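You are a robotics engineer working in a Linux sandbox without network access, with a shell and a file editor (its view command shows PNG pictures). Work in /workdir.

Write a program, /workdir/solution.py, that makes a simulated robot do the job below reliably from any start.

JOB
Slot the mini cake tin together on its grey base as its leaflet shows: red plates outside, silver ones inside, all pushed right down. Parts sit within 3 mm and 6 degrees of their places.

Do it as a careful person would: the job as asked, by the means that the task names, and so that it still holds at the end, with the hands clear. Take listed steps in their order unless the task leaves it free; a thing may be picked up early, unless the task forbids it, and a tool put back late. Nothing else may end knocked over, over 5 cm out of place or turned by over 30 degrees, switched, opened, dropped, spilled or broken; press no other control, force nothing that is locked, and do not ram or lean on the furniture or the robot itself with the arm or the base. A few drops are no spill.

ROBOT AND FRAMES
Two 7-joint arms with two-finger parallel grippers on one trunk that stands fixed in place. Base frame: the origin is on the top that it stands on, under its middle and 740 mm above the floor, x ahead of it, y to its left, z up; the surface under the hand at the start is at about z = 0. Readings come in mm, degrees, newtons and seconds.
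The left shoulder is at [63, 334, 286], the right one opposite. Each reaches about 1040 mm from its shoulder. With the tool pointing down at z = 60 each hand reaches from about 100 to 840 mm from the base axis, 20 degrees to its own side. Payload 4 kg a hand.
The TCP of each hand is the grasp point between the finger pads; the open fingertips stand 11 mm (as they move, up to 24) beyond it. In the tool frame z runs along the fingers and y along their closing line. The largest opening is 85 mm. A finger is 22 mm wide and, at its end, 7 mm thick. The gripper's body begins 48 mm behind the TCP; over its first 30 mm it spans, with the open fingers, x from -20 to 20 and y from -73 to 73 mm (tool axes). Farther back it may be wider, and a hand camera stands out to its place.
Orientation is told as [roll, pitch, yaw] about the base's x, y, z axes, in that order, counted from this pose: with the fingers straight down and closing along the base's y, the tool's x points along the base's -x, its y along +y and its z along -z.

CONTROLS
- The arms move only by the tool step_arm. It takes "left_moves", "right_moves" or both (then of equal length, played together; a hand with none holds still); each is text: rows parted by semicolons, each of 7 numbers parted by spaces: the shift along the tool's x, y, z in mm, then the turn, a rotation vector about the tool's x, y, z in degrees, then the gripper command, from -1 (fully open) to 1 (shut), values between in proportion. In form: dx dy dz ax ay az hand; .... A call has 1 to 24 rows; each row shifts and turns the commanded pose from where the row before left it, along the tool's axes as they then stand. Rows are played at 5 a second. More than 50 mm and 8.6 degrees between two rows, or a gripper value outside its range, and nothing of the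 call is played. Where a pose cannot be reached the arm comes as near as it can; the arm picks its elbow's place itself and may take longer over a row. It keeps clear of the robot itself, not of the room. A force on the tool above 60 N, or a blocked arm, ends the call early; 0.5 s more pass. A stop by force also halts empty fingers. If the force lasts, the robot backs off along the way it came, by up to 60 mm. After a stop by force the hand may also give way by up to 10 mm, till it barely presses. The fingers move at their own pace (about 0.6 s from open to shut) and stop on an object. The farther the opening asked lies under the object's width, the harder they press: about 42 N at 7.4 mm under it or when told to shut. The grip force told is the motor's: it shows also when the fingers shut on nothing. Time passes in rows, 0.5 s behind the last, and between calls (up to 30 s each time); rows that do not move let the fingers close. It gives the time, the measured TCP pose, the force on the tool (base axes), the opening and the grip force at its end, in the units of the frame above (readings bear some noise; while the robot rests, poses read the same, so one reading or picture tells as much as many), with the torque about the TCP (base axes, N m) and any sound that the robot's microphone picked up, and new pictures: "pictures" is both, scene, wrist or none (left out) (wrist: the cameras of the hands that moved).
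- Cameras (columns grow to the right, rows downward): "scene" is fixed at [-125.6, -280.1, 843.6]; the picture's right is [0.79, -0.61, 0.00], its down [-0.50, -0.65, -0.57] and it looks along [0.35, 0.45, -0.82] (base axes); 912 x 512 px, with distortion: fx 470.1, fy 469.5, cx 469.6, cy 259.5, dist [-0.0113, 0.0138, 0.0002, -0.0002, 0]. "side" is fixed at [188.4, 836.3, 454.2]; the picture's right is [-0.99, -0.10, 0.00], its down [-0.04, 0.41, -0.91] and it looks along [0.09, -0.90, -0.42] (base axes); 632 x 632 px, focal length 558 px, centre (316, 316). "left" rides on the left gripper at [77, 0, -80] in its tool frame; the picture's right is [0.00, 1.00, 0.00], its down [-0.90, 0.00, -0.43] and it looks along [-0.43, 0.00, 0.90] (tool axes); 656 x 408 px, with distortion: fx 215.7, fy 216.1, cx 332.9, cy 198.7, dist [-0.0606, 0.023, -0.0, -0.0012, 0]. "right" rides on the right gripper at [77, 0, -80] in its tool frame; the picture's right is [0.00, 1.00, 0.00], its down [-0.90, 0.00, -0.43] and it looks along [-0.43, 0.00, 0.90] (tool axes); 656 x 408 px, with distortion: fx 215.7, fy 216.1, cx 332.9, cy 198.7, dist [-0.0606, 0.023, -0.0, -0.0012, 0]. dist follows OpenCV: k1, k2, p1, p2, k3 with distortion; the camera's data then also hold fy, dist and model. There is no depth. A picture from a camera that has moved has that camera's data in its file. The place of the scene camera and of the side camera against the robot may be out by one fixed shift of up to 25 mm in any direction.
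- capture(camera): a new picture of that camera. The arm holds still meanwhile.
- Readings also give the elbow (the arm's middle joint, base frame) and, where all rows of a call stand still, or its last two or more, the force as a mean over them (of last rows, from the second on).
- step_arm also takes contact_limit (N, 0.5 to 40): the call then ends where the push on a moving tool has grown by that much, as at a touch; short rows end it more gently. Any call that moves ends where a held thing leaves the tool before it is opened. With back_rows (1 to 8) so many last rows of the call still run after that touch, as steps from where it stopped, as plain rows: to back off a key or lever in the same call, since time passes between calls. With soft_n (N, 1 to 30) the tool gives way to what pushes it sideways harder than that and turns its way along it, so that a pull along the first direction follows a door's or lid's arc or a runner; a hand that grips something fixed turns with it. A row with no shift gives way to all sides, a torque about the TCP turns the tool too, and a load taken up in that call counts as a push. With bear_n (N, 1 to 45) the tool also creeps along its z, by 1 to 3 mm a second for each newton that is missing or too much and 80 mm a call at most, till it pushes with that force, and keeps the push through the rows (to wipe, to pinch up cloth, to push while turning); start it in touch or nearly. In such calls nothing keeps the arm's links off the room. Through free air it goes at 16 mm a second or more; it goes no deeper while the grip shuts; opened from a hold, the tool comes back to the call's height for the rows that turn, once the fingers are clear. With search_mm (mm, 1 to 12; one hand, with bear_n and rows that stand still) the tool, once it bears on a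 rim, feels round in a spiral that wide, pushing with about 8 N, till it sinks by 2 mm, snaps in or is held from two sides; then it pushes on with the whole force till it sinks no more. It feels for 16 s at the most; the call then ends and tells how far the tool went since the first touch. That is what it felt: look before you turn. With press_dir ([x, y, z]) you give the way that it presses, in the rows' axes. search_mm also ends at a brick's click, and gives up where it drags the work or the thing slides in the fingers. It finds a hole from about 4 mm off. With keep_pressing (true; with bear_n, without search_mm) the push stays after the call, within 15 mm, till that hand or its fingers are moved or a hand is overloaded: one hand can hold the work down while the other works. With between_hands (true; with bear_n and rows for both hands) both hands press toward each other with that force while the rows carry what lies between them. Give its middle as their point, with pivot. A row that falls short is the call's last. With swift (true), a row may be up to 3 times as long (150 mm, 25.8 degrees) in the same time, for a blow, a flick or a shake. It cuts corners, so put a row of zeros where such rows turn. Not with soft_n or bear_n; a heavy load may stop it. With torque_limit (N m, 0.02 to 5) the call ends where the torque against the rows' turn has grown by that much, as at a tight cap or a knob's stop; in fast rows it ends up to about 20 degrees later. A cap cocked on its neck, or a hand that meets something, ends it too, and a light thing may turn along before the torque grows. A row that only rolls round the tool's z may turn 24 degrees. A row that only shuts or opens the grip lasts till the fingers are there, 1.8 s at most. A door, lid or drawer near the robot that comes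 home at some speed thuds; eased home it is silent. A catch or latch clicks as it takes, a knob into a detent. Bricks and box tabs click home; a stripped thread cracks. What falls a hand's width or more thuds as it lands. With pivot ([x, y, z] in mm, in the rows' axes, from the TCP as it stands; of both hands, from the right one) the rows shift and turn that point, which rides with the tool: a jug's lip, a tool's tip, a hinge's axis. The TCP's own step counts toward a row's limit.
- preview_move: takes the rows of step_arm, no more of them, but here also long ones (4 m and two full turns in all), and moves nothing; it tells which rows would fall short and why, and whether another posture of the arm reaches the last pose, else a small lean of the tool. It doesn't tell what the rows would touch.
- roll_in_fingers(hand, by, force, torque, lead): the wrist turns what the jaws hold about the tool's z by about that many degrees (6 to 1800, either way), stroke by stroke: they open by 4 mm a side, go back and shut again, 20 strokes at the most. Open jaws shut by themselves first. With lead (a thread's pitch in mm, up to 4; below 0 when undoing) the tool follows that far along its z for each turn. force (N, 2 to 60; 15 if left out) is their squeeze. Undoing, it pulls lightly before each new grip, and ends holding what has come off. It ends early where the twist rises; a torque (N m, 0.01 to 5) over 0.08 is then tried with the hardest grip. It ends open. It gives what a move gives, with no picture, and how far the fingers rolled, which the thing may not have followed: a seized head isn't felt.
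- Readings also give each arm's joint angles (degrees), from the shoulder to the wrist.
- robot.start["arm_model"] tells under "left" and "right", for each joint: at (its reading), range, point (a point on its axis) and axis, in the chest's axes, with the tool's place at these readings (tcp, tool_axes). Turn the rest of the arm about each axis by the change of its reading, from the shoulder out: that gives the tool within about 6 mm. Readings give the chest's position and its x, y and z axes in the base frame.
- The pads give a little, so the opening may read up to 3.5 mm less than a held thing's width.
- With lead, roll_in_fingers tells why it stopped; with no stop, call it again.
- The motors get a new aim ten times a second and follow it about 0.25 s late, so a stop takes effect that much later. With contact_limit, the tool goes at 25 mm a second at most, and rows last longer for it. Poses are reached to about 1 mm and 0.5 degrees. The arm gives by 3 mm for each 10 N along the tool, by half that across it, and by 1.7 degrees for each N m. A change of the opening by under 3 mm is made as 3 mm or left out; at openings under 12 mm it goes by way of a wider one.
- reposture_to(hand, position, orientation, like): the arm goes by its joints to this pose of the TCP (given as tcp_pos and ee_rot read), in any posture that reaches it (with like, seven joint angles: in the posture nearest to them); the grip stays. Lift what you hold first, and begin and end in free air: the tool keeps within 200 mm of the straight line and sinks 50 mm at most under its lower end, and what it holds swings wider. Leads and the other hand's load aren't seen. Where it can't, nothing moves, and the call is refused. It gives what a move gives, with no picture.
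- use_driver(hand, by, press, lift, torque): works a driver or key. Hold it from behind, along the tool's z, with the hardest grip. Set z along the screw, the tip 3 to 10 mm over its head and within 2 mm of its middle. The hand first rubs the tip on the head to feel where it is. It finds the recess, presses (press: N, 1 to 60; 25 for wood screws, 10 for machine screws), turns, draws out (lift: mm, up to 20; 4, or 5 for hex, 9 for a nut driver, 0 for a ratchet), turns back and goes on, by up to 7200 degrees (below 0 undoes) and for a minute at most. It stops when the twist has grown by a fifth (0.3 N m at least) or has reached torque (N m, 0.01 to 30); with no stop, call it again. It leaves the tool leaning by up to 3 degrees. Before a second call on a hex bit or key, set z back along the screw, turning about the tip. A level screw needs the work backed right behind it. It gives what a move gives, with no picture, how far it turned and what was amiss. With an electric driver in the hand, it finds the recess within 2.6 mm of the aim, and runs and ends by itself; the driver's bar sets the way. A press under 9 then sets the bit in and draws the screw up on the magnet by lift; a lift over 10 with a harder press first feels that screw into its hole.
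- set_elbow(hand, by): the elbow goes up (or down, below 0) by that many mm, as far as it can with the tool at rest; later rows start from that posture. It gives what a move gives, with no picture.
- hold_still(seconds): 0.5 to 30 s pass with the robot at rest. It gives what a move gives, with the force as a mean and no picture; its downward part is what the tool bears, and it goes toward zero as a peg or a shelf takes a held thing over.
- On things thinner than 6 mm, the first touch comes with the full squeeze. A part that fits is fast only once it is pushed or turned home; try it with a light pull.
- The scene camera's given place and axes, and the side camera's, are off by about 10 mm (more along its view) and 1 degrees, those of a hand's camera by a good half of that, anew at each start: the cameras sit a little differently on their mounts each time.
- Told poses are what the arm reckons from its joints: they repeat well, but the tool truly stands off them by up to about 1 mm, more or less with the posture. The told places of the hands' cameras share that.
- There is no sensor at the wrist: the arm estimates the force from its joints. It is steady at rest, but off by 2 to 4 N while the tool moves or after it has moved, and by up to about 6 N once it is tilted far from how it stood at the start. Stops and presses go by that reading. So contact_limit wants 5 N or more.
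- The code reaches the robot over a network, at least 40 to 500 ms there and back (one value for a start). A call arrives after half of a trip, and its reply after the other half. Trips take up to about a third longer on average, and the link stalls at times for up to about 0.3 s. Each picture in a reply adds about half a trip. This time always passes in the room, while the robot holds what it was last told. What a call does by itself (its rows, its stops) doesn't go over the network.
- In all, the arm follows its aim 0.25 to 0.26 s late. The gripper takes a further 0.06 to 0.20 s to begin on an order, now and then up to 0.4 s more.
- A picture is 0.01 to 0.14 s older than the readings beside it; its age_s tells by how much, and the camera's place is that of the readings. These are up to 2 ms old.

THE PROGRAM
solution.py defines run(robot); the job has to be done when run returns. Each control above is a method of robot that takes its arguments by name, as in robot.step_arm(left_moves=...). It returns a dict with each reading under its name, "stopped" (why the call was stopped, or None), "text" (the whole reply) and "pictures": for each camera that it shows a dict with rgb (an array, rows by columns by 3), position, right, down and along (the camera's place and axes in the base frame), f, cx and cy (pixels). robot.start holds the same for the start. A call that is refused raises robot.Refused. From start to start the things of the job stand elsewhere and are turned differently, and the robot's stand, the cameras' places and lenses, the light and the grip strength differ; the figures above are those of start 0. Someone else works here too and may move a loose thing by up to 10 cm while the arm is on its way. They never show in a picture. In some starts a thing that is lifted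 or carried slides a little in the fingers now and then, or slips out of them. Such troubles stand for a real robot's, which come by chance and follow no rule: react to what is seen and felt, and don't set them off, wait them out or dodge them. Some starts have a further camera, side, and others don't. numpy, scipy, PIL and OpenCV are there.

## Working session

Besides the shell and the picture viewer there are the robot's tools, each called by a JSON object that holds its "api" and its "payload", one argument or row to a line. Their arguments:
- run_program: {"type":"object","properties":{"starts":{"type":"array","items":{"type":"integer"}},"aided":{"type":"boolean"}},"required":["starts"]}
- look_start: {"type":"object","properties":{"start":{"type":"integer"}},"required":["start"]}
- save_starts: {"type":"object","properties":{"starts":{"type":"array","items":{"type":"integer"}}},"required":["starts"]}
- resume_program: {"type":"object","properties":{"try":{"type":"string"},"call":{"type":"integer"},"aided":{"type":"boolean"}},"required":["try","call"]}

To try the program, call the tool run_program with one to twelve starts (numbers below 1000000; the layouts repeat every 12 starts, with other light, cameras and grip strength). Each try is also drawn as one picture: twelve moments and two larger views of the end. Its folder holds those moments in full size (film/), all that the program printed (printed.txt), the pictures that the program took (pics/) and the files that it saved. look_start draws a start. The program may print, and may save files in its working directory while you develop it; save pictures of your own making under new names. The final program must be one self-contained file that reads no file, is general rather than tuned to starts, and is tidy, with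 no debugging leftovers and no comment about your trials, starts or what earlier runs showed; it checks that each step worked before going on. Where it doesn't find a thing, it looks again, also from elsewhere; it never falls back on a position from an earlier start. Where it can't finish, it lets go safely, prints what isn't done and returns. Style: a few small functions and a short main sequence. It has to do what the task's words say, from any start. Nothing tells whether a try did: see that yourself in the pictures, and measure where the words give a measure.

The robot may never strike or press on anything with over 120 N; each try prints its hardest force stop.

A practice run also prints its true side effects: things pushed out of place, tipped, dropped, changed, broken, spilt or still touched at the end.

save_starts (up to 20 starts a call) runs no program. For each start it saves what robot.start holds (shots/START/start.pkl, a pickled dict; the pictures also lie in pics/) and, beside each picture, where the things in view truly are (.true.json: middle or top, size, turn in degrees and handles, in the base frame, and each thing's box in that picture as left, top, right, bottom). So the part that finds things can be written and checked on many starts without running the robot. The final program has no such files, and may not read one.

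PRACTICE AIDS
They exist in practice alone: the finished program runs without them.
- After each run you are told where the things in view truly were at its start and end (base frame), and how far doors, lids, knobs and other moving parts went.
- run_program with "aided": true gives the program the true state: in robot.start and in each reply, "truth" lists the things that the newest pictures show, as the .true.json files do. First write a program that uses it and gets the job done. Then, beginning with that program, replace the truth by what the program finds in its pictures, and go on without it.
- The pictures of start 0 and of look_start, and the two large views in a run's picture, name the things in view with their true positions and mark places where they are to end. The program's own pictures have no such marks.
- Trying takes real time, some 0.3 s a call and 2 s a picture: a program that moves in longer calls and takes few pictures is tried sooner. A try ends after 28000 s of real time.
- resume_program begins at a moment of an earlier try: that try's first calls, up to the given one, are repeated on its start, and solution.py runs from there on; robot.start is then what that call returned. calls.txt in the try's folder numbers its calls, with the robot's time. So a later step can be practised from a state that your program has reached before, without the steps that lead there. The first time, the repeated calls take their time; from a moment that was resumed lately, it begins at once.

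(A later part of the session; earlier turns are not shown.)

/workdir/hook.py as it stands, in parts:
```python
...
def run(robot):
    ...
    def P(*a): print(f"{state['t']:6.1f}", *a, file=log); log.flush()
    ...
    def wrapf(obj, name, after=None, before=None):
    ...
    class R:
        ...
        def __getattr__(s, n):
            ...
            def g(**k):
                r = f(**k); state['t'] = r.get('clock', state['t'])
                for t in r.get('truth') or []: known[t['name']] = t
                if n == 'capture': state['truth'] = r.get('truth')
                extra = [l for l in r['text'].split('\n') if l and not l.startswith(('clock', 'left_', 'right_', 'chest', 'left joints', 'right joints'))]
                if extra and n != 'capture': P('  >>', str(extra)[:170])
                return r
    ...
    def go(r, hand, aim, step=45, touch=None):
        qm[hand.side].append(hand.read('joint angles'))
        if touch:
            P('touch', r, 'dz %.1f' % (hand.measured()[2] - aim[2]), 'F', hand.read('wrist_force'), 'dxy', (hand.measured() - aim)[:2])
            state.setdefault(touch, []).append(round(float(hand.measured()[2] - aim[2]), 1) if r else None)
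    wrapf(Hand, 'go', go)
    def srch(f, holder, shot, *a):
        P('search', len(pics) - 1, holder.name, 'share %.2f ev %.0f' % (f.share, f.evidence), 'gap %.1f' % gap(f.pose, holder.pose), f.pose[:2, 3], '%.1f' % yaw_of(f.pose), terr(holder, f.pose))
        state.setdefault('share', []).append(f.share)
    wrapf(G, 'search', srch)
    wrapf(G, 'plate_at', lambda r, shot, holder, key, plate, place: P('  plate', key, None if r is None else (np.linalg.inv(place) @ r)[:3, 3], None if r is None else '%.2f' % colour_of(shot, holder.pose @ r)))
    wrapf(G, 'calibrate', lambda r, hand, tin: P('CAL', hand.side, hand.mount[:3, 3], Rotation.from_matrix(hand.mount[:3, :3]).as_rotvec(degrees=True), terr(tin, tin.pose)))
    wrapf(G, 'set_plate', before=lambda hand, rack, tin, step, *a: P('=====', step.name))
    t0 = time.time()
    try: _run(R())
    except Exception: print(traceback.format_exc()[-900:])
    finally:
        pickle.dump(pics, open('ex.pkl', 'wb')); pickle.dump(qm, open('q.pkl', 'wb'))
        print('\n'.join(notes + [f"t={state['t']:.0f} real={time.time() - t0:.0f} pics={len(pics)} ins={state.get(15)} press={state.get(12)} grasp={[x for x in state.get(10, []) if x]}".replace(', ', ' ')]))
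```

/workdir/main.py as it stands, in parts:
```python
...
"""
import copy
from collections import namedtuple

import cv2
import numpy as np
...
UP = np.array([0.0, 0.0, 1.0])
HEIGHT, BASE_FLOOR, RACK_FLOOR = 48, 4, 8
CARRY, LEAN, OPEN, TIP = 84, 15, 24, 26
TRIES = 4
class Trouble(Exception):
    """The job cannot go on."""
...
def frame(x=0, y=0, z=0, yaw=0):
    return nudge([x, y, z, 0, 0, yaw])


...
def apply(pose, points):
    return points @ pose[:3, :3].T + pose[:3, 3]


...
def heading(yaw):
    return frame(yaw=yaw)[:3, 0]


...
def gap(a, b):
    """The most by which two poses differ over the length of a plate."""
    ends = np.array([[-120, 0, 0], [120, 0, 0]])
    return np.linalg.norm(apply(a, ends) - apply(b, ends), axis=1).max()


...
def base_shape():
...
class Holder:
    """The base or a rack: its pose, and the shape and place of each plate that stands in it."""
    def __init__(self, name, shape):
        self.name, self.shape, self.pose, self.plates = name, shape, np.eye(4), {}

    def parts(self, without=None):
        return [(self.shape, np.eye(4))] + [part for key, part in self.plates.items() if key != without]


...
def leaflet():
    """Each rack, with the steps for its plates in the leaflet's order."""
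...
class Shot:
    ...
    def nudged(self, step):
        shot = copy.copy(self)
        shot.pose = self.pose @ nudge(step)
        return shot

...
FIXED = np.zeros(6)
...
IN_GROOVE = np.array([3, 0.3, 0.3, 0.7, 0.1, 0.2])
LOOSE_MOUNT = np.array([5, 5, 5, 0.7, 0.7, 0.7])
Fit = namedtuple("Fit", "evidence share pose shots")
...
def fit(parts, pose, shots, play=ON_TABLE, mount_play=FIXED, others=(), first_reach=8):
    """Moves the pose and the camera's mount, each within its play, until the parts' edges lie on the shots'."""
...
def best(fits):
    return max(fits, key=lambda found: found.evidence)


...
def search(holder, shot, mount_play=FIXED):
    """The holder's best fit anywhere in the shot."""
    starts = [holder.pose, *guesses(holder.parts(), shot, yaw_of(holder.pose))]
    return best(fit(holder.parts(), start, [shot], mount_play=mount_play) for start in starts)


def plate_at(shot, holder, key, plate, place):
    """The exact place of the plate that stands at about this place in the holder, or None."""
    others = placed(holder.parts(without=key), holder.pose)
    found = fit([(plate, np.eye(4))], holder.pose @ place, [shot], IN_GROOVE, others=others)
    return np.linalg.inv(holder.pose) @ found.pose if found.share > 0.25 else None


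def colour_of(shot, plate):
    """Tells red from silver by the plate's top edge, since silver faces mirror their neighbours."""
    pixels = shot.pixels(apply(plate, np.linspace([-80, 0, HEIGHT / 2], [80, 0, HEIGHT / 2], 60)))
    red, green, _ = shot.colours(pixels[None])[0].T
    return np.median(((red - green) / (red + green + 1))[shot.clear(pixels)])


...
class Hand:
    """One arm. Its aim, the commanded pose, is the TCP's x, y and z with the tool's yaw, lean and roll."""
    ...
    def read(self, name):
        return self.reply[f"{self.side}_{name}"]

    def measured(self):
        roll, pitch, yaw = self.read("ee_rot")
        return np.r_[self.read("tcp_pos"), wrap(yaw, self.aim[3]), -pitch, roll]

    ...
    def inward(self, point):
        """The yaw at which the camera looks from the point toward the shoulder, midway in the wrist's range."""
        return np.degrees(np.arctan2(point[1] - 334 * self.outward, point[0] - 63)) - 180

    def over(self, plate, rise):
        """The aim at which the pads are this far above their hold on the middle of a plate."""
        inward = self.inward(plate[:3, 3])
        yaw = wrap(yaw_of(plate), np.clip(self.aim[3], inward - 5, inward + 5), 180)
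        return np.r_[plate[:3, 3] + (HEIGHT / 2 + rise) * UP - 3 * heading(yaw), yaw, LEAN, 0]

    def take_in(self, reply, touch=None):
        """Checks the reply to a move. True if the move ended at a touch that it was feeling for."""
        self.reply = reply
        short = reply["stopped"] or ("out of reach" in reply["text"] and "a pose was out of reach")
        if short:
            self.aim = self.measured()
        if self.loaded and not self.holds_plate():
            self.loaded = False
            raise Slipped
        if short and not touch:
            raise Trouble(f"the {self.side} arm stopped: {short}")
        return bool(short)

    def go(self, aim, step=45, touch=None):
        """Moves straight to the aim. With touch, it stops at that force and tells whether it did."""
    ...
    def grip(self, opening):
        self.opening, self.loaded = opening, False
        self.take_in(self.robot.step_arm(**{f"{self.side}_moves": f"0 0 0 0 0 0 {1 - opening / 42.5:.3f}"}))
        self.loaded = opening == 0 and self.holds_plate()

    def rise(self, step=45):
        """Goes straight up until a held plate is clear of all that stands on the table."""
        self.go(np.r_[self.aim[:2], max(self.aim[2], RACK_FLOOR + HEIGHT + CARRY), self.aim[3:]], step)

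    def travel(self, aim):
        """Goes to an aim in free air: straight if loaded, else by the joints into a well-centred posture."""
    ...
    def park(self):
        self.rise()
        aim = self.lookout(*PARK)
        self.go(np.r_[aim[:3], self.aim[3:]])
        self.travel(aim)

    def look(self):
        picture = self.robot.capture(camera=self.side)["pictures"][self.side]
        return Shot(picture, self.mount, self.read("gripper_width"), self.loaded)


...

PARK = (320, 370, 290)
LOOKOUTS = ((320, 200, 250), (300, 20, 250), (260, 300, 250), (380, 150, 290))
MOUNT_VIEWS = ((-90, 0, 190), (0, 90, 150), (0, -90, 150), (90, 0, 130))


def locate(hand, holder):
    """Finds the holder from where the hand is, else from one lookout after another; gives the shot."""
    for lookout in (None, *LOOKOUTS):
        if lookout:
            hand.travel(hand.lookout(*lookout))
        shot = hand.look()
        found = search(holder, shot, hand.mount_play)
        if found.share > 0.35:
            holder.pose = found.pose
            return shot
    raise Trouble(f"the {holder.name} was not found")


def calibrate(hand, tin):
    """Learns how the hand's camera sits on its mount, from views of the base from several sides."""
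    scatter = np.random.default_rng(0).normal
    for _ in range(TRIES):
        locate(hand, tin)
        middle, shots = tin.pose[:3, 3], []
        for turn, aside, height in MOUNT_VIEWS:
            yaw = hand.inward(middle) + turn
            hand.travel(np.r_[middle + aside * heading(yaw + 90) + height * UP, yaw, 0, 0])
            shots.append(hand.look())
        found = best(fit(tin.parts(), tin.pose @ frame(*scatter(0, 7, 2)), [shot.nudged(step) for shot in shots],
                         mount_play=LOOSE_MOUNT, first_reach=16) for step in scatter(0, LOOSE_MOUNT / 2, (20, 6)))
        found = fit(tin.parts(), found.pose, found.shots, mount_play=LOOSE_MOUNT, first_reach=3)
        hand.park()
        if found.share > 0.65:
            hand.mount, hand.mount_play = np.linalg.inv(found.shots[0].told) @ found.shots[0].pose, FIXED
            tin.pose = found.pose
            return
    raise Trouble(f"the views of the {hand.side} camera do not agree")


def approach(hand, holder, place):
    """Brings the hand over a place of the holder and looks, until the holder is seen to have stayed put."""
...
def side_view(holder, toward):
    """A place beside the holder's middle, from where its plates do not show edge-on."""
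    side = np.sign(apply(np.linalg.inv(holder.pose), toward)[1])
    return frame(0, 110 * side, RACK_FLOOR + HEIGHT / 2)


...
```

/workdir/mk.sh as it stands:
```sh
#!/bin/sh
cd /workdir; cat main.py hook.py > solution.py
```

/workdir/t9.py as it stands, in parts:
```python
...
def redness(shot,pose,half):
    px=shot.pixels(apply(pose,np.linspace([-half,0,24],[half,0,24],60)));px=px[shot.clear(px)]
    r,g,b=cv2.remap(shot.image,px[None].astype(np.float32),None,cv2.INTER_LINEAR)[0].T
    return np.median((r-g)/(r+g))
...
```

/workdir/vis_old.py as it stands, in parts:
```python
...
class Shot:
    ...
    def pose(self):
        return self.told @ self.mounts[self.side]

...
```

```bash
cd /workdir; python - <<'E'
s=open('main.py').read()
s=s.replace("CARRY, LEAN, OPEN, TIP = 84, 15, 24, 26","CARRY, LEAN, OPEN, TIP = 84, 15, 24, 25")
s=s.replace("import copy\nfrom collections import namedtuple\n","import copy\nfrom collections import namedtuple\nfrom contextlib import suppress\n")
s=s.replace('''def colour_of(shot, plate):
    """Tells red from silver by the plate's top edge, since silver faces mirror their neighbours."""''','''def redness(shot, plate):
    """Judged by the plate's top edge, since silver faces mirror their neighbours."""''')
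s=s.replace('''        self.name, self.shape, self.pose, self.plates = name, shape, np.eye(4), {}
''','''        self.name, self.shape, self.pose, self.plates = name, shape, np.eye(4), {}
''')
s=s[:s.index('PARK = (320')]+'''PARK = (320, 370, 290)
LOOKOUTS = ((320, 190, 250), (280, 20, 250), (260, 320, 250), (380, 120, 290))
MOUNT_VIEWS = ((-90, 0, 190), (0, 90, 150), (0, -90, 150), (90, 0, 130))


def sight(holder, shot, mount_play=FIXED):
    """Tells whether the shot shows the holder, and if so takes its pose from it."""
    found = search(holder, shot, mount_play)
    if found.share > 0.35:
        holder.pose = found.pose
    return found.share > 0.35


def find(hand, holder):
    for lookout in LOOKOUTS:
        hand.travel(hand.lookout(*lookout))
        if sight(holder, hand.look(), hand.mount_play):
            return
    raise Trouble(f"the {holder.name} was not found")


def calibrate(hand, tin):
    """Learns how the hand's camera sits on its mount, from views of the base from several sides."""
    scatter = np.random.default_rng(0).normal
    for _ in range(TRIES):
        find(hand, tin)
        middle, shots = tin.pose[:3, 3], []
        for turn, aside, height in MOUNT_VIEWS:
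            yaw = hand.inward(middle) + turn
            hand.travel(np.r_[middle + aside * heading(yaw + 90) + height * UP, yaw, 0, 0])
            shots.append(hand.look())
        found = best(fit(tin.parts(), tin.pose @ frame(*scatter(0, 7, 2)), [shot.nudged(step) for shot in shots],
                         mount_play=LOOSE_MOUNT, first_reach=16) for step in scatter(0, LOOSE_MOUNT / 2, (20, 6)))
        found = fit(tin.parts(), found.pose, found.shots, mount_play=LOOSE_MOUNT, first_reach=3)
        if found.share > 0.65:
            hand.mount, hand.mount_play = np.linalg.inv(found.shots[0].told) @ found.shots[0].pose, FIXED
            tin.pose = found.pose
            return
    raise Trouble(f"the views of the {hand.side} camera do not agree")


def approach(hand, holder, place):
    """Brings the hand over a place of the holder and looks, until the holder is seen to have stayed put."""
    for _ in range(TRIES + 1):
        hand.travel(hand.over(holder.pose @ place, CARRY))
        expected, shot = holder.pose, hand.look()
        if not sight(holder, shot):
            find(hand, holder)
        elif gap(expected, holder.pose) < 6:
            return shot
    raise Trouble(f"the {holder.name} does not show in one place")


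def choose(hand, rack, tin, colour, count):
    """Looks from the side which plates stand in the rack, and gives the groove of one of this colour."""
    side = np.sign(apply(np.linalg.inv(rack.pose), tin.pose[:3, 3])[1])
    shot = approach(hand, rack, rack.places[max(rack.places)] @ frame(0, 110 * side - max(rack.places)))
    places = {y: plate_at(shot, rack, y, rack.plate, place) for y, place in rack.places.items()}
    rack.plates = {y: (rack.plate, place) for y, place in places.items() if place is not None}
    if len(rack.plates) < count:
        raise Trouble(f"a plate is missing from the {rack.name}")
    return (max if colour == "red" else min)(rack.plates, key=lambda y: redness(shot, rack.pose @ places[y]))


def take(hand, rack, tin, colour, count):
    """Takes a plate of this colour out of the rack, which is to hold count plates."""
    for _ in range(TRIES):
        groove = choose(hand, rack, tin, colour, count)
        place = rack.plates[groove][1]
        approach(hand, rack, place)
        hand.go(hand.over(rack.pose @ place, 35))
        if not hand.go(hand.over(rack.pose @ place, 0), touch=10):
            hand.grip(0)
        if hand.loaded:
            del rack.plates[groove]
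            hand.rise(step=15)
            return
        hand.grip(OPEN)
        hand.rise()
    raise Trouble(f"no {colour} plate could be gripped")


def insert(hand, holder, place):
    """Lowers the held plate into its place. It touches early if it has slid in the fingers, earlier on a rim."""
    for _ in range(TRIES):
        approach(hand, holder, place)
        seat = holder.pose @ place
        hand.go(hand.over(seat, CARRY - 15))
        touched = hand.go(hand.over(seat, -12), step=10, touch=15)
        if touched and hand.height_over(seat) < 16:
            hand.grip(OPEN)
            return
        hand.rise(step=15)
    raise Trouble(f"a plate does not go into the {holder.name}")


def press(hand, plate):
    """Pushes a plate down with the end of one finger, and checks that its top is then at the right height."""
    spot = plate @ frame(0, 3.5)
    spot[:3, 3] -= 5 * heading(hand.over(plate, 0)[3])
    hand.go(hand.over(spot, TIP + 20))
    hand.grip(0)
    touched = hand.go(hand.over(spot, TIP - 12), step=5, touch=12)
    proud = hand.height_over(plate) - TIP
    hand.rise()
    hand.grip(OPEN)
    if not touched or proud > 2.5:
        raise Trouble("a plate does not sit right down")


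def set_plate(hand, rack, tin, step, count):
    for _ in range(TRIES):
        try:
            take(hand, rack, tin, step.colour, count)
            insert(hand, tin, step.seat)
            break
        except Slipped:
            hand.grip(OPEN)
            hand.rise()
            shot = approach(hand, tin, step.seat @ frame(0, 40))
            if plate_at(shot, tin, step.name, rack.plate, step.seat) is not None:
                approach(hand, tin, step.seat)
                break
    else:
        raise Trouble("the plates keep slipping out")
    press(hand, tin.pose @ step.seat)
    tin.plates[step.name] = rack.plate, step.seat


def run(robot):
    hands = Hand(robot, "left"), Hand(robot, "right")
    tin, plan = Holder("base", base_shape()), leaflet()
    try:
        for hand in hands:
            hand.park()
        for hand in hands:
            calibrate(hand, tin)
            hand.park()
        for rack, steps in plan.items():
            hand = max(hands, key=lambda hand: search(rack, hand.look()).share)
            find(hand, rack)
            for done, step in enumerate(steps):
                set_plate(hand, rack, tin, step, len(steps) - done)
            hand.park()
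    except (Trouble, robot.Refused) as trouble:
        print(f"Stopped: {trouble}.")
'''
s=s.replace('''    def take_in(self''','''    def height_over(self, plate):
        return self.measured()[2] - self.over(plate, 0)[2]

    def take_in(self''')
s=s.replace("rack.places[max(rack.places)] @ frame(0, 110 * side - max(rack.places))","frame(0, 110 * side, RACK_FLOOR + HEIGHT / 2)")
open('main.py','w').write(s)
h=open('hook.py').read()
h=h.replace('colour_of','redness').replace("if extra and n != 'capture': P","if extra and n != 'capture' and 'as much as was asked' not in extra[0]: P").replace("- aim[2]), 1) if r","- aim[2] - 12), 1) if r")
h=h.replace("    wrapf(G, 'set_plate'","    wrapf(G, 'fit', lambda r, parts, pose, shots, *a, **k: P('calfit %.2f' % r.share) if k.get('first_reach') == 3 else 0)\n    wrapf(G, 'set_plate'")
open('hook.py','w').write(h)
E
./mk.sh; python -c "import solution"
```

```text
(no output)
```

{"api": "run_program", "payload": {
  "starts": [0,1,2,3],
  "aided": true
}}

```text
start 0: the program ran to its end; ended at 405 s after 210 calls; force stops 0; side effects: none; picture: runs/009_start0/film.png
truly, at the start (base frame, mm): cake tin base middle [293.0, 81.0, 13.0], turned -13.0 degrees; long tin side middle [258.0, 324.0, 32.0], turned 20.0 degrees; long tin divider middle [246.0, 356.0, 32.0], turned 20.0 degrees; long tin divider middle [281.0, 260.0, 32.0], turned 20.0 degrees; long tin side middle [269.0, 292.0, 32.0], turned 20.0 degrees; short tin side middle [267.0, -188.0, 32.0], turned -24.0 degrees; short tin divider middle [239.0, -250.0, 32.0], turned -24.0 degrees; short tin divider middle [281.0, -157.0, 32.0], turned -24.0 degrees; short tin divider middle [253.0, -219.0, 32.0], turned -24.0 degrees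; short tin side middle [295.0, -126.0, 32.0], turned -24.0 degrees; mini cake tin leaflet middle [602.0, 195.0, 133.0], turned -94.0 degrees; short plate rack middle [267.0, -188.0, 12.0], turned -24.0 degrees; long plate rack middle [263.0, 308.0, 12.0], turned 20.0 degrees; pusher middle [320.0, -345.0, 42.0], turned -90.0 degrees; push pop tube middle [230.0, -335.0, 33.0], turned -90.0 degrees; pusher middle [321.0, -416.0, 42.0], turned -90.0 degrees
truly, at the end (base frame, mm): cake tin base middle [293.0, 81.0, 13.0], turned -13.0 degrees; long tin side middle [310.0, 153.0, 28.0], turned -13.0 degrees; long tin divider middle [299.0, 105.0, 28.0], turned -13.0 degrees; long tin divider middle [288.0, 56.0, 28.0], turned -13.0 degrees; long tin side middle [277.0, 7.0, 28.0], turned -13.0 degrees; short tin side middle [196.0, 102.0, 28.0], turned 77.0 degrees; short tin divider middle [342.0, 69.0, 28.0], turned 77.0 degrees; short tin divider middle [293.0, 80.0, 28.0], turned 77.0 degrees; short tin divider middle [245.0, 91.0, 28.0], turned 77.0 degrees; short tin side middle [391.0, 58.0, 28.0], turned 77.0 degrees; pusher middle [320.0, -345.0, 42.0], turned -90.0 degrees; pusher middle [321.0, -416.0, 42.0], turned -90.0 degrees; pusher block middle [320.0, -380.0, 16.0], turned -90.0 degrees; push pop tube middle [230.0, -335.0, 33.0], turned -90.0 degrees; push pop tube middle [230.0, -420.0, 33.0], turned -90.0 degrees; long plate rack middle [264.0, 305.0, 12.0], turned 20.0 degrees
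t=405 real=491 pics=44 ins=[0.1 -0.7 0.5 -0.1 0.0 -0.3 0.1 -0.3 0.4] press=[0.0 0.2 0.4 -1.4 0.6 0.6 0.6 0.5 0.8] grasp=[]

start 1: the program ran to its end; ended at 439 s after 222 calls; force stops 0; side effects: none; picture: runs/009_start1/film.png
truly, at the start (base frame, mm): cake tin base middle [290.0, 12.0, 13.0], turned -86.0 degrees; long tin side middle [290.0, 267.0, 32.0], turned -3.0 degrees; long tin divider middle [292.0, 301.0, 32.0], turned -3.0 degrees; long tin divider middle [286.0, 199.0, 32.0], turned -3.0 degrees; long tin side middle [288.0, 233.0, 32.0], turned -3.0 degrees; short tin side middle [236.0, -225.0, 32.0], turned -2.0 degrees; short tin divider middle [234.0, -293.0, 32.0], turned -2.0 degrees; short tin divider middle [238.0, -191.0, 32.0], turned -2.0 degrees; short tin divider middle [235.0, -259.0, 32.0], turned -2.0 degrees; short tin side middle [239.0, -157.0, 32.0], turned -2.0 degrees; mini cake tin leaflet middle [572.0, 101.0, 133.0], turned -96.0 degrees; long plate rack middle [289.0, 250.0, 12.0], turned -3.0 degrees; pusher middle [320.0, -395.0, 42.0], turned -90.0 degrees; pusher middle [321.0, -466.0, 42.0], turned -90.0 degrees; pusher block middle [320.0, -430.0, 16.0], turned -90.0 degrees; short plate rack middle [236.0, -225.0, 12.0], turned -2.0 degrees
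truly, at the end (base frame, mm): cake tin base middle [290.0, 12.0, 13.0], turned -86.0 degrees; long tin side middle [365.0, 17.0, 28.0], turned -86.0 degrees; long tin divider middle [266.0, 10.0, 28.0], turned -86.0 degrees; long tin divider middle [316.0, 13.0, 28.0], turned -86.0 degrees; long tin side middle [216.0, 6.0, 28.0], turned -86.0 degrees; short tin side middle [297.0, -88.0, 28.0], turned 4.0 degrees; short tin divider middle [290.0, 11.0, 28.0], turned 4.0 degrees; short tin divider middle [287.0, 61.0, 28.0], turned 4.0 degrees; short tin divider middle [294.0, -38.0, 28.0], turned 4.0 degrees; short tin side middle [283.0, 112.0, 28.0], turned 4.0 degrees; pusher middle [320.0, -395.0, 42.0], turned -90.0 degrees; pusher middle [321.0, -466.0, 42.0], turned -90.0 degrees; push pop tube middle [230.0, -385.0, 33.0], turned -90.0 degrees; pusher block middle [320.0, -430.0, 16.0], turned -90.0 degrees; push pop tube middle [230.0, -470.0, 33.0], turned -90.0 degrees; long plate rack middle [289.0, 250.0, 12.0], turned -3.0 degrees
122s SLIPPED at [ 296.8  300.9  129.4 -183. ]
t=439 real=519 pics=47 ins=[5.4 2.6 4.0 0.2 0.9 0.4 0.7 0.1 0.7] press=[-5.7 -1.1 0.5 0.6 0.7 0.3 0.6 0.5 -0.9] grasp=[]

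start 2: the program ran to its end; ended at 483 s after 220 calls; force stops 0; side effects: none; picture: runs/009_start2/film.png
truly, at the start (base frame, mm): cake tin base middle [345.0, 74.0, 13.0], turned 75.0 degrees; long tin side middle [337.0, 326.0, 32.0], turned 0.0 degrees; long tin divider middle [337.0, 360.0, 32.0], turned 0.0 degrees; long tin divider middle [337.0, 258.0, 32.0], turned 0.0 degrees; long tin side middle [337.0, 292.0, 32.0], turned 0.0 degrees; short tin side middle [247.0, -193.0, 32.0], turned -5.0 degrees; short tin divider middle [241.0, -261.0, 32.0], turned -5.0 degrees; short tin divider middle [250.0, -159.0, 32.0], turned -5.0 degrees; short tin divider middle [244.0, -227.0, 32.0], turned -5.0 degrees; short tin side middle [253.0, -125.0, 32.0], turned -5.0 degrees; long plate rack middle [337.0, 309.0, 12.0], turned 0.0 degrees; mini cake tin leaflet middle [602.0, 155.0, 133.0], turned -90.0 degrees; short plate rack middle [247.0, -193.0, 12.0], turned -5.0 degrees; pusher middle [320.0, -345.0, 42.0], turned -90.0 degrees; pusher block middle [320.0, -380.0, 16.0], turned -90.0 degrees; pusher middle [321.0, -416.0, 42.0], turned -90.0 degrees
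truly, at the end (base frame, mm): cake tin base middle [345.0, 74.0, 13.0], turned 75.0 degrees; long tin side middle [273.0, 94.0, 28.0], turned -105.0 degrees; long tin divider middle [370.0, 69.0, 28.0], turned -105.0 degrees; long tin divider middle [321.0, 81.0, 28.0], turned -105.0 degrees; long tin side middle [418.0, 56.0, 28.0], turned -105.0 degrees; short tin side middle [321.0, -22.0, 28.0], turned -14.0 degrees; short tin divider middle [345.0, 74.0, 28.0], turned -15.0 degrees; short tin divider middle [332.0, 26.0, 28.0], turned -15.0 degrees; short tin divider middle [358.0, 123.0, 28.0], turned -15.0 degrees; short tin side middle [371.0, 171.0, 28.0], turned -15.0 degrees; pusher middle [320.0, -345.0, 42.0], turned -90.0 degrees; pusher middle [321.0, -416.0, 42.0], turned -90.0 degrees; pusher block middle [320.0, -380.0, 16.0], turned -90.0 degrees; push pop tube middle [230.0, -335.0, 33.0], turned -90.0 degrees; push pop tube middle [230.0, -420.0, 33.0], turned -90.0 degrees; long plate rack middle [337.0, 307.0, 12.0], turned 0.0 degrees
294s SLIPPED at [ 243.3 -260.6  117.5 -184.9]
t=483 real=549 pics=46 ins=[-0.6 0.3 -0.1 6.3 -0.1 -0.4 0.3 -0.3 0.2] press=[0.4 0.5 -0.3 0.1 0.1 0.0 0.3 0.1 0.2] grasp=[]

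start 3: the program ran to its end; ended at 386 s after 208 calls; force stops 0; side effects: none; picture: runs/009_start3/film.png
truly, at the start (base frame, mm): cake tin base middle [318.0, 40.0, 13.0], turned 177.0 degrees; long tin side middle [340.0, 271.0, 32.0], turned -4.0 degrees; long tin divider middle [343.0, 305.0, 32.0], turned -4.0 degrees; long tin divider middle [336.0, 203.0, 32.0], turned -4.0 degrees; long tin side middle [338.0, 237.0, 32.0], turned -4.0 degrees; short tin side middle [383.0, -189.0, 32.0], turned -8.0 degrees; short tin divider middle [373.0, -257.0, 32.0], turned -8.0 degrees; short tin divider middle [388.0, -156.0, 32.0], turned -8.0 degrees; short tin divider middle [378.0, -223.0, 32.0], turned -8.0 degrees; short tin side middle [393.0, -122.0, 32.0], turned -8.0 degrees; short plate rack middle [383.0, -189.0, 12.0], turned -8.0 degrees; mini cake tin leaflet middle [608.0, 30.0, 133.0], turned -89.0 degrees; pusher middle [320.0, -345.0, 42.0], turned -90.0 degrees; long plate rack middle [339.0, 254.0, 12.0], turned -4.0 degrees; pusher middle [321.0, -416.0, 42.0], turned -90.0 degrees; pusher block middle [320.0, -380.0, 16.0], turned -90.0 degrees
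truly, at the end (base frame, mm): cake tin base middle [318.0, 40.0, 13.0], turned 177.0 degrees; long tin side middle [323.0, 115.0, 28.0], turned -3.0 degrees; long tin divider middle [317.0, 15.0, 28.0], turned -3.0 degrees; long tin divider middle [320.0, 65.0, 28.0], turned -3.0 degrees; long tin side middle [314.0, -35.0, 28.0], turned -3.0 degrees; short tin side middle [418.0, 34.0, 28.0], turned 87.0 degrees; short tin divider middle [319.0, 40.0, 28.0], turned 87.0 degrees; short tin divider middle [269.0, 42.0, 28.0], turned 87.0 degrees; short tin divider middle [369.0, 37.0, 28.0], turned 87.0 degrees; short tin side middle [219.0, 45.0, 28.0], turned 87.0 degrees; pusher middle [320.0, -345.0, 42.0], turned -90.0 degrees; pusher middle [321.0, -416.0, 42.0], turned -90.0 degrees; pusher block middle [320.0, -380.0, 16.0], turned -90.0 degrees; push pop tube middle [230.0, -335.0, 33.0], turned -90.0 degrees; push pop tube middle [230.0, -420.0, 33.0], turned -90.0 degrees; long plate rack middle [340.0, 259.0, 12.0], turned -4.0 degrees
t=386 real=483 pics=43 ins=[0.2 -0.2 6.3 0.2 3.9 0.3 -0.1 -0.3 0.4] press=[-2.1 -6.2 -6.4 -6.1 -0.2 0.2 0.2 0.1 0.2] grasp=[]
```

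```bash
cd /workdir; grep -v plate' ' runs/009_start3/log.txt | cut -c1-130 | head -42; grep -h -e CAL -e calfit runs/009_*/log.txt; grep -A12 -B3 SLIP runs/009_start1/log.txt | cut -c1-150
```

```text
  29.4 search 0 base share 0.81 ev 239 gap 323.4 [319.7  39.7] -3.6 [-1.7  0.2 -0.6]
  50.8 calfit 0.82
  50.8 CAL left [-2.7  2.4  4.5] [ 0.1  0.6 -0.4] [ 0.2 -1.7 -0.2]
  63.1 search 5 base share 0.80 ev 279 gap 12.2 [306.   44.1] -3.4 [12.2 -3.4 -0.4]
  81.1 calfit 0.75
  81.1 CAL right [  3.1  -5.6 -18.4] [-0.6  0.4  0.1] [-1.  -0.6 -0.2]
  95.5 search 10 rack of long plates share 0.63 ev 601 gap 429.3 [339.5 255. ] -3.5 [0.4 1.1 0.5]
  95.5 search 11 rack of long plates share 0.27 ev 100 gap 454.9 [ 426.7 -143.8] -8.3 [ 115.2 -390.7   -4.3]
 102.3 search 12 rack of long plates share 0.62 ev 589 gap 429.8 [339.8 255.3] -3.6 [0.7 1.4 0.4]
 105.6 search 13 rack of long plates share 0.65 ev 481 gap 0.6 [339.6 255.8] -3.6 [0.5 1.9 0.4]
 108.9 search 14 rack of long plates share 0.67 ev 520 gap 1.0 [339.6 254.8] -3.6 [0.5 0.9 0.4]
 113.7 touch False dz 0.1 F [0.1, 0.8, 0.0] dxy [-0.1 -0. ]
 118.9 search 15 base share 0.82 ev 119 gap 2.0 [317.6  42. ] -3.2 [ 0.5 -2.  -0.2]
 124.3 touch True dz 12.2 F [-0.1, -0.9, 0.4] dxy [-0.5 -0.7]
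 129.9 touch True dz 9.9 F [-0.4, 3.0, -0.3] dxy [ 0.2 -0.7]
 133.8 search 16 rack of long plates share 0.65 ev 419 gap 1.4 [339.2 256.1] -3.6 [0.1 2.1 0.4]
 136.4 search 17 rack of long plates share 0.70 ev 462 gap 0.4 [339.5 255.9] -3.5 [0.4 1.9 0.5]
 140.8 touch False dz -0.1 F [-0.3, 0.0, -0.1] dxy [-0.  -0.2]
 145.5 search 18 base share 0.63 ev 171 gap 1.2 [318.8  41.9] -3.1 [-0.7 -2.  -0.1]
 151.3 touch True dz 11.8 F [-0.5, -0.6, -1.4] dxy [-0.4 -0.8]
 157.0 touch True dz 5.8 F [-0.5, 1.2, 0.9] dxy [ 0.8 -0.5]
 160.3 search 19 rack of long plates share 0.61 ev 337 gap 1.9 [339.8 257.8] -3.5 [ 0.7  1.8 -0.5]
 163.0 search 20 rack of long plates share 0.70 ev 409 gap 1.0 [339.5 256.9] -3.4 [ 0.4  1.  -0.4]
 167.7 touch False dz 0.2 F [-0.6, -0.3, -0.1] dxy [-0.3  0.3]
 173.0 search 21 base share 0.51 ev 198 gap 0.8 [318.   41.9] -3.1 [ 0.1 -1.9 -0.1]
 178.7 touch True dz 18.3 F [0.2, 0.3, 0.8] dxy [-0.2 -0.7]
 184.2 touch True dz 5.6 F [-0.2, 1.2, 1.3] dxy [-0.   0.3]
 188.0 search 22 rack of long plates share 0.63 ev 271 gap 2.2 [339.8 258.9] -3.3 [ 0.7  2.  -0.3]
 190.9 search 23 rack of long plates share 0.72 ev 356 gap 1.1 [339.7 258.1] -3.4 [ 0.7  1.1 -0.4]
 195.3 touch False dz -0.0 F [0.8, 0.6, -0.1] dxy [0.2 0.2]
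 200.1 search 24 base share 0.51 ev 244 gap 1.4 [319.   41.3] -3.0 [-1.  -1.3  0. ]
 206.1 touch True dz 12.2 F [-0.6, -0.3, 0.7] dxy [ 0.5 -0.5]
 211.9 touch True dz 5.9 F [0.1, 1.6, 0.6] dxy [0.3 0.2]
 218.7 search 25 rack of short plates share 0.19 ev 11 gap 948.9 [323.9 721.8] -87.3 [-185.3  893.7  -79.3]
 218.7 search 26 rack of short plates share 0.61 ev 554 gap 435.4 [ 384.4 -189.2] -8.5 [ 1.4 -0.1 -0.5]
 226.4 search 27 rack of short plates share 0.59 ev 670 gap 435.2 [ 384.4 -188.9] -8.5 [ 1.4  0.3 -0.5]
 231.3 search 28 rack of short plates share 0.67 ev 556 gap 1.2 [ 385.2 -189.7] -8.4 [ 2.3 -0.4 -0.4]
 234.6 search 29 rack of short plates share 0.67 ev 608 gap 0.7 [ 385. -189.] -8.4 [ 2.   0.3 -0.4]
 239.3 touch False dz 0.7 F [1.1, 0.5, 2.1] dxy [-0.5  0.2]
 245.6 search 30 base share 0.52 ev 395 gap 1.7 [319.5  40. ] -3.2 [-1.5 -0.1 -0.2]
 251.4 touch True dz 15.9 F [-3.5, 1.5, 2.1] dxy [-0.5  0.8]
 256.6 touch True dz 11.8 F [-1.2, 0.2, 3.3] dxy [ 0.6 -0.2]
  53.0 calfit 0.81
  53.0 CAL left [ 1.9  4.3 -3.5] [0.4 0.3 0.6] [ 1.7 -1.6  0.3]
  84.1 calfit 0.76
  84.1 CAL right [ 0.3  0.4 -2.9] [-0.3  0.3  0. ] [-0.6 -0.5  0.3]
  52.1 calfit 0.79
  52.1 CAL left [ 0.6 -4.8  9.8] [-0.1  0.1 -0.3] [-0.4  1.7 -0. ]
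  84.7 calfit 0.79
  84.7 CAL right [-1.3 -1.  -0.8] [-0.2  0.5 -0.3] [-0.3  1.2  0.2]
  53.8 calfit 0.73
  53.8 CAL left [-1.3 -1.9 -0.5] [0.1 0.6 0. ] [-0.2 -1.   0.1]
  88.9 calfit 0.71
  88.9 CAL right [-5.7  6.2  2.9] [0.2 0.4 0.2] [-1.5  0.4  0.5]
  50.8 calfit 0.82
  50.8 CAL left [-2.7  2.4  4.5] [ 0.1  0.6 -0.4] [ 0.2 -1.7 -0.2]
  81.1 calfit 0.75
  81.1 CAL right [  3.1  -5.6 -18.4] [-0.6  0.4  0.1] [-1.  -0.6 -0.2]
 113.8 search 14 rack of long plates share 0.69 ev 524 gap 0.8 [290.5 250. ] -3.1 [ 1.5  0.1 -0.1]
 118.9 touch False dz -0.1 F [0.2, 0.4, 1.5] dxy [-0.2 -0.2]
 121.8   >> ['stopped in row 6 (left hand): the held thing left the tool; the commanded pose is now the measured one']
 121.8 !! SLIPPED at [ 296.8  300.9  129.4 -183. ]
 127.7 search 15 base share 0.78 ev 80 gap 0.8 [291.6  12. ] -86.0 [0.1 1.6 0. ]
 127.7   plate long silver plate at -25 mm None None
 132.2 search 16 rack of long plates share 0.59 ev 338 gap 0.8 [290.4 250.6] -3.0 [ 1.4  0.7 -0. ]
 132.2   plate -51 [ 0.1 -0.2  0. ] 0.05
 132.2   plate -17 [-0.  -0.1  0.2] 0.26
 132.2   plate 17 [ 0.3  0.2 -0.1] 0.23
 132.2   plate 51 [-0.1  0.   0.2] 0.04
 135.6 search 17 rack of long plates share 0.65 ev 483 gap 0.9 [290.4 249.9] -3.1 [ 1.4 -0.  -0.1]
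 140.5 touch False dz -0.0 F [1.4, 1.3, 2.3] dxy [0.1 0.1]
 146.9 search 18 base share 0.77 ev 110 gap 0.4 [291.5  12.4] -86.0 [-0.3  1.5 -0. ]
 152.8 touch True dz 17.4 F [0.6, 0.8, 2.2] dxy [-0.5 -0.9]
 158.8 touch True dz 6.3 F [-0.6, 1.8, 3.7] dxy [1.3 0.7]
```

```bash
cd /workdir; python - <<'E'
s=open('main.py').read()
s=s.replace("LOOSE_MOUNT = np.array([5, 5, 5, 0.7, 0.7, 0.7])","LOOSE_MOUNT = np.array([5, 5, 9, 0.7, 0.7, 0.7])")
s=s.replace("if found.share > 0.65:","if found.share > 0.6:")
s=s.replace('''    spot = plate @ frame(0, 3.5)
    spot[:3, 3] -= 5 * heading(hand.over(plate, 0)[3])
''','''    spot = frame(*-5 * heading(hand.over(plate, 0)[3])) @ plate
''').replace("with the end of one finger","with the shut fingertips")
s=s.replace('''    for _ in range(TRIES):
        approach(hand, holder, place)
        seat = holder.pose @ place
''','''    for shift in ((0, 0), (0, 2.5), (0, -2.5), (3, 0), (-3, 0)):
        approach(hand, holder, place)
        seat = holder.pose @ place @ frame(*shift)
''')
s=s[:s.index('def run(robot)')]+'''def inspect(hand, tin):
    """Looks at the tin from two sides, and strikes off the plates that are not seen in their seats."""
    seen = set()
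    for x, y in ((-25, -50), (25, 50)):
        shot = approach(hand, tin, frame(x, y, BASE_FLOOR + HEIGHT / 2 + 40, 45))
        seen |= {name for name, part in tin.plates.items() if plate_at(shot, tin, name, *part) is not None}
    tin.plates = {name: part for name, part in tin.plates.items() if name in seen}


def assemble(hands, tin, plan):
    for hand in hands:
        hand.park()
    for hand in hands:
        calibrate(hand, tin)
        hand.park()
    for rack, steps in plan.items():
        hand = max(hands, key=lambda hand: search(rack, hand.look()).share)
        find(hand, rack)
        try:
            for done, step in enumerate(steps):
                set_plate(hand, rack, tin, step, len(steps) - done)
            inspect(hand, tin)
        finally:
            withdraw(hand, rack)


def withdraw(hand, rack):
    """Stands a plate that is still held back in its rack, or else sets it down, and parks the hand."""
    if hand.loaded:
        with suppress(Trouble, Slipped):
            insert(hand, rack, next(place for y, place in rack.places.items() if y not in rack.plates))
    if hand.loaded:
        with suppress(Slipped):
            hand.go(np.r_[hand.aim[:2], HEIGHT - 6, hand.aim[3:]], step=10, touch=8)
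    hand.grip(OPEN)
    hand.park()


def run(robot):
    tin, plan = Holder("base", base_shape()), leaflet()
    try:
        assemble((Hand(robot, "left"), Hand(robot, "right")), tin, plan)
    except (Trouble, robot.Refused) as trouble:
        print(f"Stopped: {trouble}.")
    missing = [step.name for steps in plan.values() for step in steps if step.name not in tin.plates]
    print("Not done: " + ", ".join(missing) if missing else "The tin is together.")
'''
open('main.py','w').write(s)
h=open('hook.py').read()
h=h.replace("    wrapf(G, 'set_plate'","    wrapf(G, 'fit', lambda r, parts, pose, shots, *a, **k: P('  pshare %.2f' % r.share) if k.get('others') else 0)\n    wrapf(G, 'set_plate'")
open('hook.py','w').write(h)
E
./mk.sh; python -c "import solution"
```

```text
(no output)
```

{"api": "run_program", "payload": {
  "starts": [3,4,5,6],
  "aided": true
}}

```text
start 3: the program ran to its end; ended at 434 s after 230 calls; force stops 0; side effects: none; picture: runs/010_start3/film.png
truly, at the start (base frame, mm): cake tin base middle [318.0, 40.0, 13.0], turned 177.0 degrees; long tin side middle [340.0, 271.0, 32.0], turned -4.0 degrees; long tin divider middle [343.0, 305.0, 32.0], turned -4.0 degrees; long tin divider middle [336.0, 203.0, 32.0], turned -4.0 degrees; long tin side middle [338.0, 237.0, 32.0], turned -4.0 degrees; short tin side middle [383.0, -189.0, 32.0], turned -8.0 degrees; short tin divider middle [373.0, -257.0, 32.0], turned -8.0 degrees; short tin divider middle [388.0, -156.0, 32.0], turned -8.0 degrees; short tin divider middle [378.0, -223.0, 32.0], turned -8.0 degrees; short tin side middle [393.0, -122.0, 32.0], turned -8.0 degrees; short plate rack middle [383.0, -189.0, 12.0], turned -8.0 degrees; mini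 cake tin leaflet middle [608.0, 30.0, 133.0], turned -89.0 degrees; pusher middle [320.0, -345.0, 42.0], turned -90.0 degrees; long plate rack middle [339.0, 254.0, 12.0], turned -4.0 degrees; pusher middle [321.0, -416.0, 42.0], turned -90.0 degrees; pusher block middle [320.0, -380.0, 16.0], turned -90.0 degrees
truly, at the end (base frame, mm): cake tin base middle [318.0, 40.0, 13.0], turned 177.0 degrees; long tin side middle [323.0, 115.0, 28.0], turned -3.0 degrees; long tin divider middle [317.0, 15.0, 28.0], turned -3.0 degrees; long tin divider middle [320.0, 65.0, 28.0], turned -3.0 degrees; long tin side middle [314.0, -35.0, 28.0], turned -3.0 degrees; short tin side middle [219.0, 45.0, 28.0], turned 87.0 degrees; short tin divider middle [318.0, 40.0, 28.0], turned 87.0 degrees; short tin divider middle [269.0, 42.0, 28.0], turned 87.0 degrees; short tin divider middle [369.0, 37.0, 28.0], turned 87.0 degrees; short tin side middle [419.0, 34.0, 28.0], turned 87.0 degrees; pusher middle [320.0, -345.0, 42.0], turned -90.0 degrees; pusher middle [321.0, -416.0, 42.0], turned -90.0 degrees; pusher block middle [320.0, -380.0, 16.0], turned -90.0 degrees; push pop tube middle [230.0, -335.0, 33.0], turned -90.0 degrees; push pop tube middle [230.0, -420.0, 33.0], turned -90.0 degrees; long plate rack middle [339.0, 259.0, 12.0], turned -3.0 degrees
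The tin is together.
258s SLIPPED at [ 378.8 -256.6  122.7 -188.5]
t=434 real=428 pics=50 ins=[0.0 0.0 4.8 -0.1 0.0 2.7 5.6 6.0 5.8] press=[0.1 0.2 -0.4 0.2 0.2 0.1 0.2 -2.0 0.2] grasp=[]

start 4: the program ran to its end; ended at 414 s after 218 calls; force stops 0; side effects: none; picture: runs/010_start4/film.png
truly, at the start (base frame, mm): cake tin base middle [292.0, 91.0, 13.0], turned 154.0 degrees; long tin side middle [303.0, 375.0, 32.0], turned 4.0 degrees; long tin divider middle [301.0, 409.0, 32.0], turned 4.0 degrees; long tin divider middle [308.0, 307.0, 32.0], turned 4.0 degrees; long tin side middle [305.0, 341.0, 32.0], turned 4.0 degrees; short tin side middle [372.0, -152.0, 32.0], turned -6.0 degrees; short tin divider middle [365.0, -220.0, 32.0], turned -6.0 degrees; short tin divider middle [375.0, -118.0, 32.0], turned -6.0 degrees; short tin divider middle [369.0, -186.0, 32.0], turned -6.0 degrees; short tin side middle [378.0, -85.0, 32.0], turned -6.0 degrees; mini cake tin leaflet middle [602.0, 64.0, 133.0], turned -91.0 degrees; short plate rack middle [372.0, -152.0, 12.0], turned -6.0 degrees; long plate rack middle [304.0, 358.0, 12.0], turned 4.0 degrees; pusher middle [320.0, -345.0, 42.0], turned -90.0 degrees; pusher middle [321.0, -416.0, 42.0], turned -90.0 degrees; pusher block middle [320.0, -380.0, 16.0], turned -90.0 degrees
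truly, at the end (base frame, mm): cake tin base middle [292.0, 91.0, 13.0], turned 154.0 degrees; long tin side middle [326.0, 158.0, 28.0], turned -26.0 degrees; long tin divider middle [304.0, 113.0, 28.0], turned -26.0 degrees; long tin divider middle [282.0, 68.0, 28.0], turned -26.0 degrees; long tin side middle [260.0, 23.0, 28.0], turned -26.0 degrees; short tin side middle [203.0, 134.0, 28.0], turned 64.0 degrees; short tin divider middle [292.0, 91.0, 28.0], turned 64.0 degrees; short tin divider middle [337.0, 69.0, 28.0], turned 64.0 degrees; short tin divider middle [248.0, 113.0, 28.0], turned 64.0 degrees; short tin side middle [383.0, 46.0, 28.0], turned 64.0 degrees; pusher middle [320.0, -345.0, 42.0], turned -90.0 degrees; pusher middle [321.0, -416.0, 42.0], turned -90.0 degrees; pusher block middle [320.0, -380.0, 16.0], turned -90.0 degrees; long plate rack middle [304.0, 358.0, 12.0], turned 4.0 degrees; push pop tube middle [230.0, -335.0, 33.0], turned -90.0 degrees; push pop tube middle [230.0, -420.0, 33.0], turned -90.0 degrees
The tin is together.
t=414 real=407 pics=47 ins=[0.5 0.5 0.4 -0.2 0.0 -0.1 -0.1 0.1 0.3] press=[1.0 1.1 0.6 1.1 1.0 0.4 0.9 0.8 1.2] grasp=[]

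start 5: the program ran to its end; ended at 481 s after 220 calls; force stops 0; side effects: none; picture: runs/010_start5/film.png
truly, at the start (base frame, mm): cake tin base middle [252.0, 24.0, 13.0], turned -76.0 degrees; long tin side middle [253.0, 322.0, 32.0], turned 4.0 degrees; long tin divider middle [251.0, 356.0, 32.0], turned 4.0 degrees; long tin divider middle [257.0, 254.0, 32.0], turned 4.0 degrees; long tin side middle [255.0, 288.0, 32.0], turned 4.0 degrees; short tin side middle [316.0, -233.0, 32.0], turned 9.0 degrees; short tin divider middle [327.0, -300.0, 32.0], turned 9.0 degrees; short tin divider middle [311.0, -199.0, 32.0], turned 9.0 degrees; short tin divider middle [322.0, -266.0, 32.0], turned 9.0 degrees; short tin side middle [305.0, -166.0, 32.0], turned 9.0 degrees; mini cake tin leaflet middle [515.0, 54.0, 133.0], turned -88.0 degrees; short plate rack middle [316.0, -233.0, 12.0], turned 9.0 degrees; long plate rack middle [254.0, 305.0, 12.0], turned 4.0 degrees; pusher middle [270.0, -395.0, 42.0], turned -90.0 degrees; pusher middle [271.0, -466.0, 42.0], turned -90.0 degrees; pusher block middle [270.0, -430.0, 16.0], turned -90.0 degrees
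truly, at the end (base frame, mm): cake tin base middle [252.0, 24.0, 13.0], turned -76.0 degrees; long tin side middle [325.0, 41.0, 28.0], turned -77.0 degrees; long tin divider middle [277.0, 30.0, 28.0], turned -77.0 degrees; long tin divider middle [228.0, 18.0, 28.0], turned -77.0 degrees; long tin side middle [179.0, 6.0, 28.0], turned -77.0 degrees; short tin side middle [229.0, 121.0, 28.0], turned 13.0 degrees; short tin divider middle [264.0, -24.0, 28.0], turned 13.0 degrees; short tin divider middle [252.0, 24.0, 28.0], turned 13.0 degrees; short tin divider middle [241.0, 72.0, 28.0], turned 14.0 degrees; short tin side middle [276.0, -73.0, 28.0], turned 14.0 degrees; pusher middle [270.0, -395.0, 42.0], turned -90.0 degrees; pusher middle [271.0, -466.0, 42.0], turned -90.0 degrees; pusher block middle [270.0, -430.0, 16.0], turned -90.0 degrees; long plate rack middle [254.0, 305.0, 12.0], turned 3.0 degrees; push pop tube middle [180.0, -385.0, 33.0], turned -90.0 degrees; short plate rack middle [316.0, -235.0, 12.0], turned 10.0 degrees
The tin is together.
t=481 real=451 pics=48 ins=[6.9 -0.2 0.6 0.5 0.0 -0.1 4.4 0.1 0.4] press=[1.1 1.0 1.1 0.7 0.9 1.0 1.0 1.1 1.2] grasp=[]

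start 6: the program ran to its end; ended at 430 s after 218 calls; force stops 0; side effects: none; picture: runs/010_start6/film.png
truly, at the start (base frame, mm): cake tin base middle [302.0, 70.0, 13.0], turned -173.0 degrees; long tin side middle [347.0, 329.0, 32.0], turned -13.0 degrees; long tin divider middle [354.0, 362.0, 32.0], turned -13.0 degrees; long tin divider middle [331.0, 263.0, 32.0], turned -13.0 degrees; long tin side middle [339.0, 296.0, 32.0], turned -13.0 degrees; short tin side middle [381.0, -188.0, 32.0], turned -39.0 degrees; short tin divider middle [339.0, -241.0, 32.0], turned -39.0 degrees; short tin divider middle [403.0, -161.0, 32.0], turned -39.0 degrees; short tin divider middle [360.0, -214.0, 32.0], turned -39.0 degrees; short tin side middle [424.0, -135.0, 32.0], turned -39.0 degrees; long plate rack middle [343.0, 313.0, 12.0], turned -13.0 degrees; mini cake tin leaflet middle [610.0, 97.0, 133.0], turned -89.0 degrees; short plate rack middle [381.0, -188.0, 12.0], turned -39.0 degrees; pusher middle [320.0, -345.0, 42.0], turned -90.0 degrees; push pop tube middle [230.0, -335.0, 33.0], turned -90.0 degrees; pusher middle [321.0, -416.0, 42.0], turned -90.0 degrees
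truly, at the end (base frame, mm): cake tin base middle [302.0, 70.0, 13.0], turned -173.0 degrees; long tin side middle [293.0, 145.0, 28.0], turned 7.0 degrees; long tin divider middle [305.0, 46.0, 28.0], turned 7.0 degrees; long tin divider middle [299.0, 95.0, 28.0], turned 7.0 degrees; long tin side middle [311.0, -4.0, 28.0], turned 7.0 degrees; short tin side middle [202.0, 58.0, 28.0], turned 97.0 degrees; short tin divider middle [302.0, 71.0, 28.0], turned 97.0 degrees; short tin divider middle [252.0, 65.0, 28.0], turned 97.0 degrees; short tin divider middle [352.0, 77.0, 28.0], turned 97.0 degrees; short tin side middle [401.0, 83.0, 28.0], turned 97.0 degrees; pusher middle [320.0, -345.0, 42.0], turned -90.0 degrees; pusher middle [321.0, -416.0, 42.0], turned -90.0 degrees; pusher block middle [320.0, -380.0, 16.0], turned -90.0 degrees; push pop tube middle [230.0, -335.0, 33.0], turned -90.0 degrees; push pop tube middle [230.0, -420.0, 33.0], turned -90.0 degrees; long plate rack middle [342.0, 311.0, 12.0], turned -13.0 degrees
The tin is together.
t=430 real=421 pics=47 ins=[-0.2 -0.3 4.1 4.5 3.6 2.6 2.5 0.5 -0.2] press=[0.1 0.3 0.1 0.5 0.8 0.9 0.6 0.9 0.6] grasp=[]
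```

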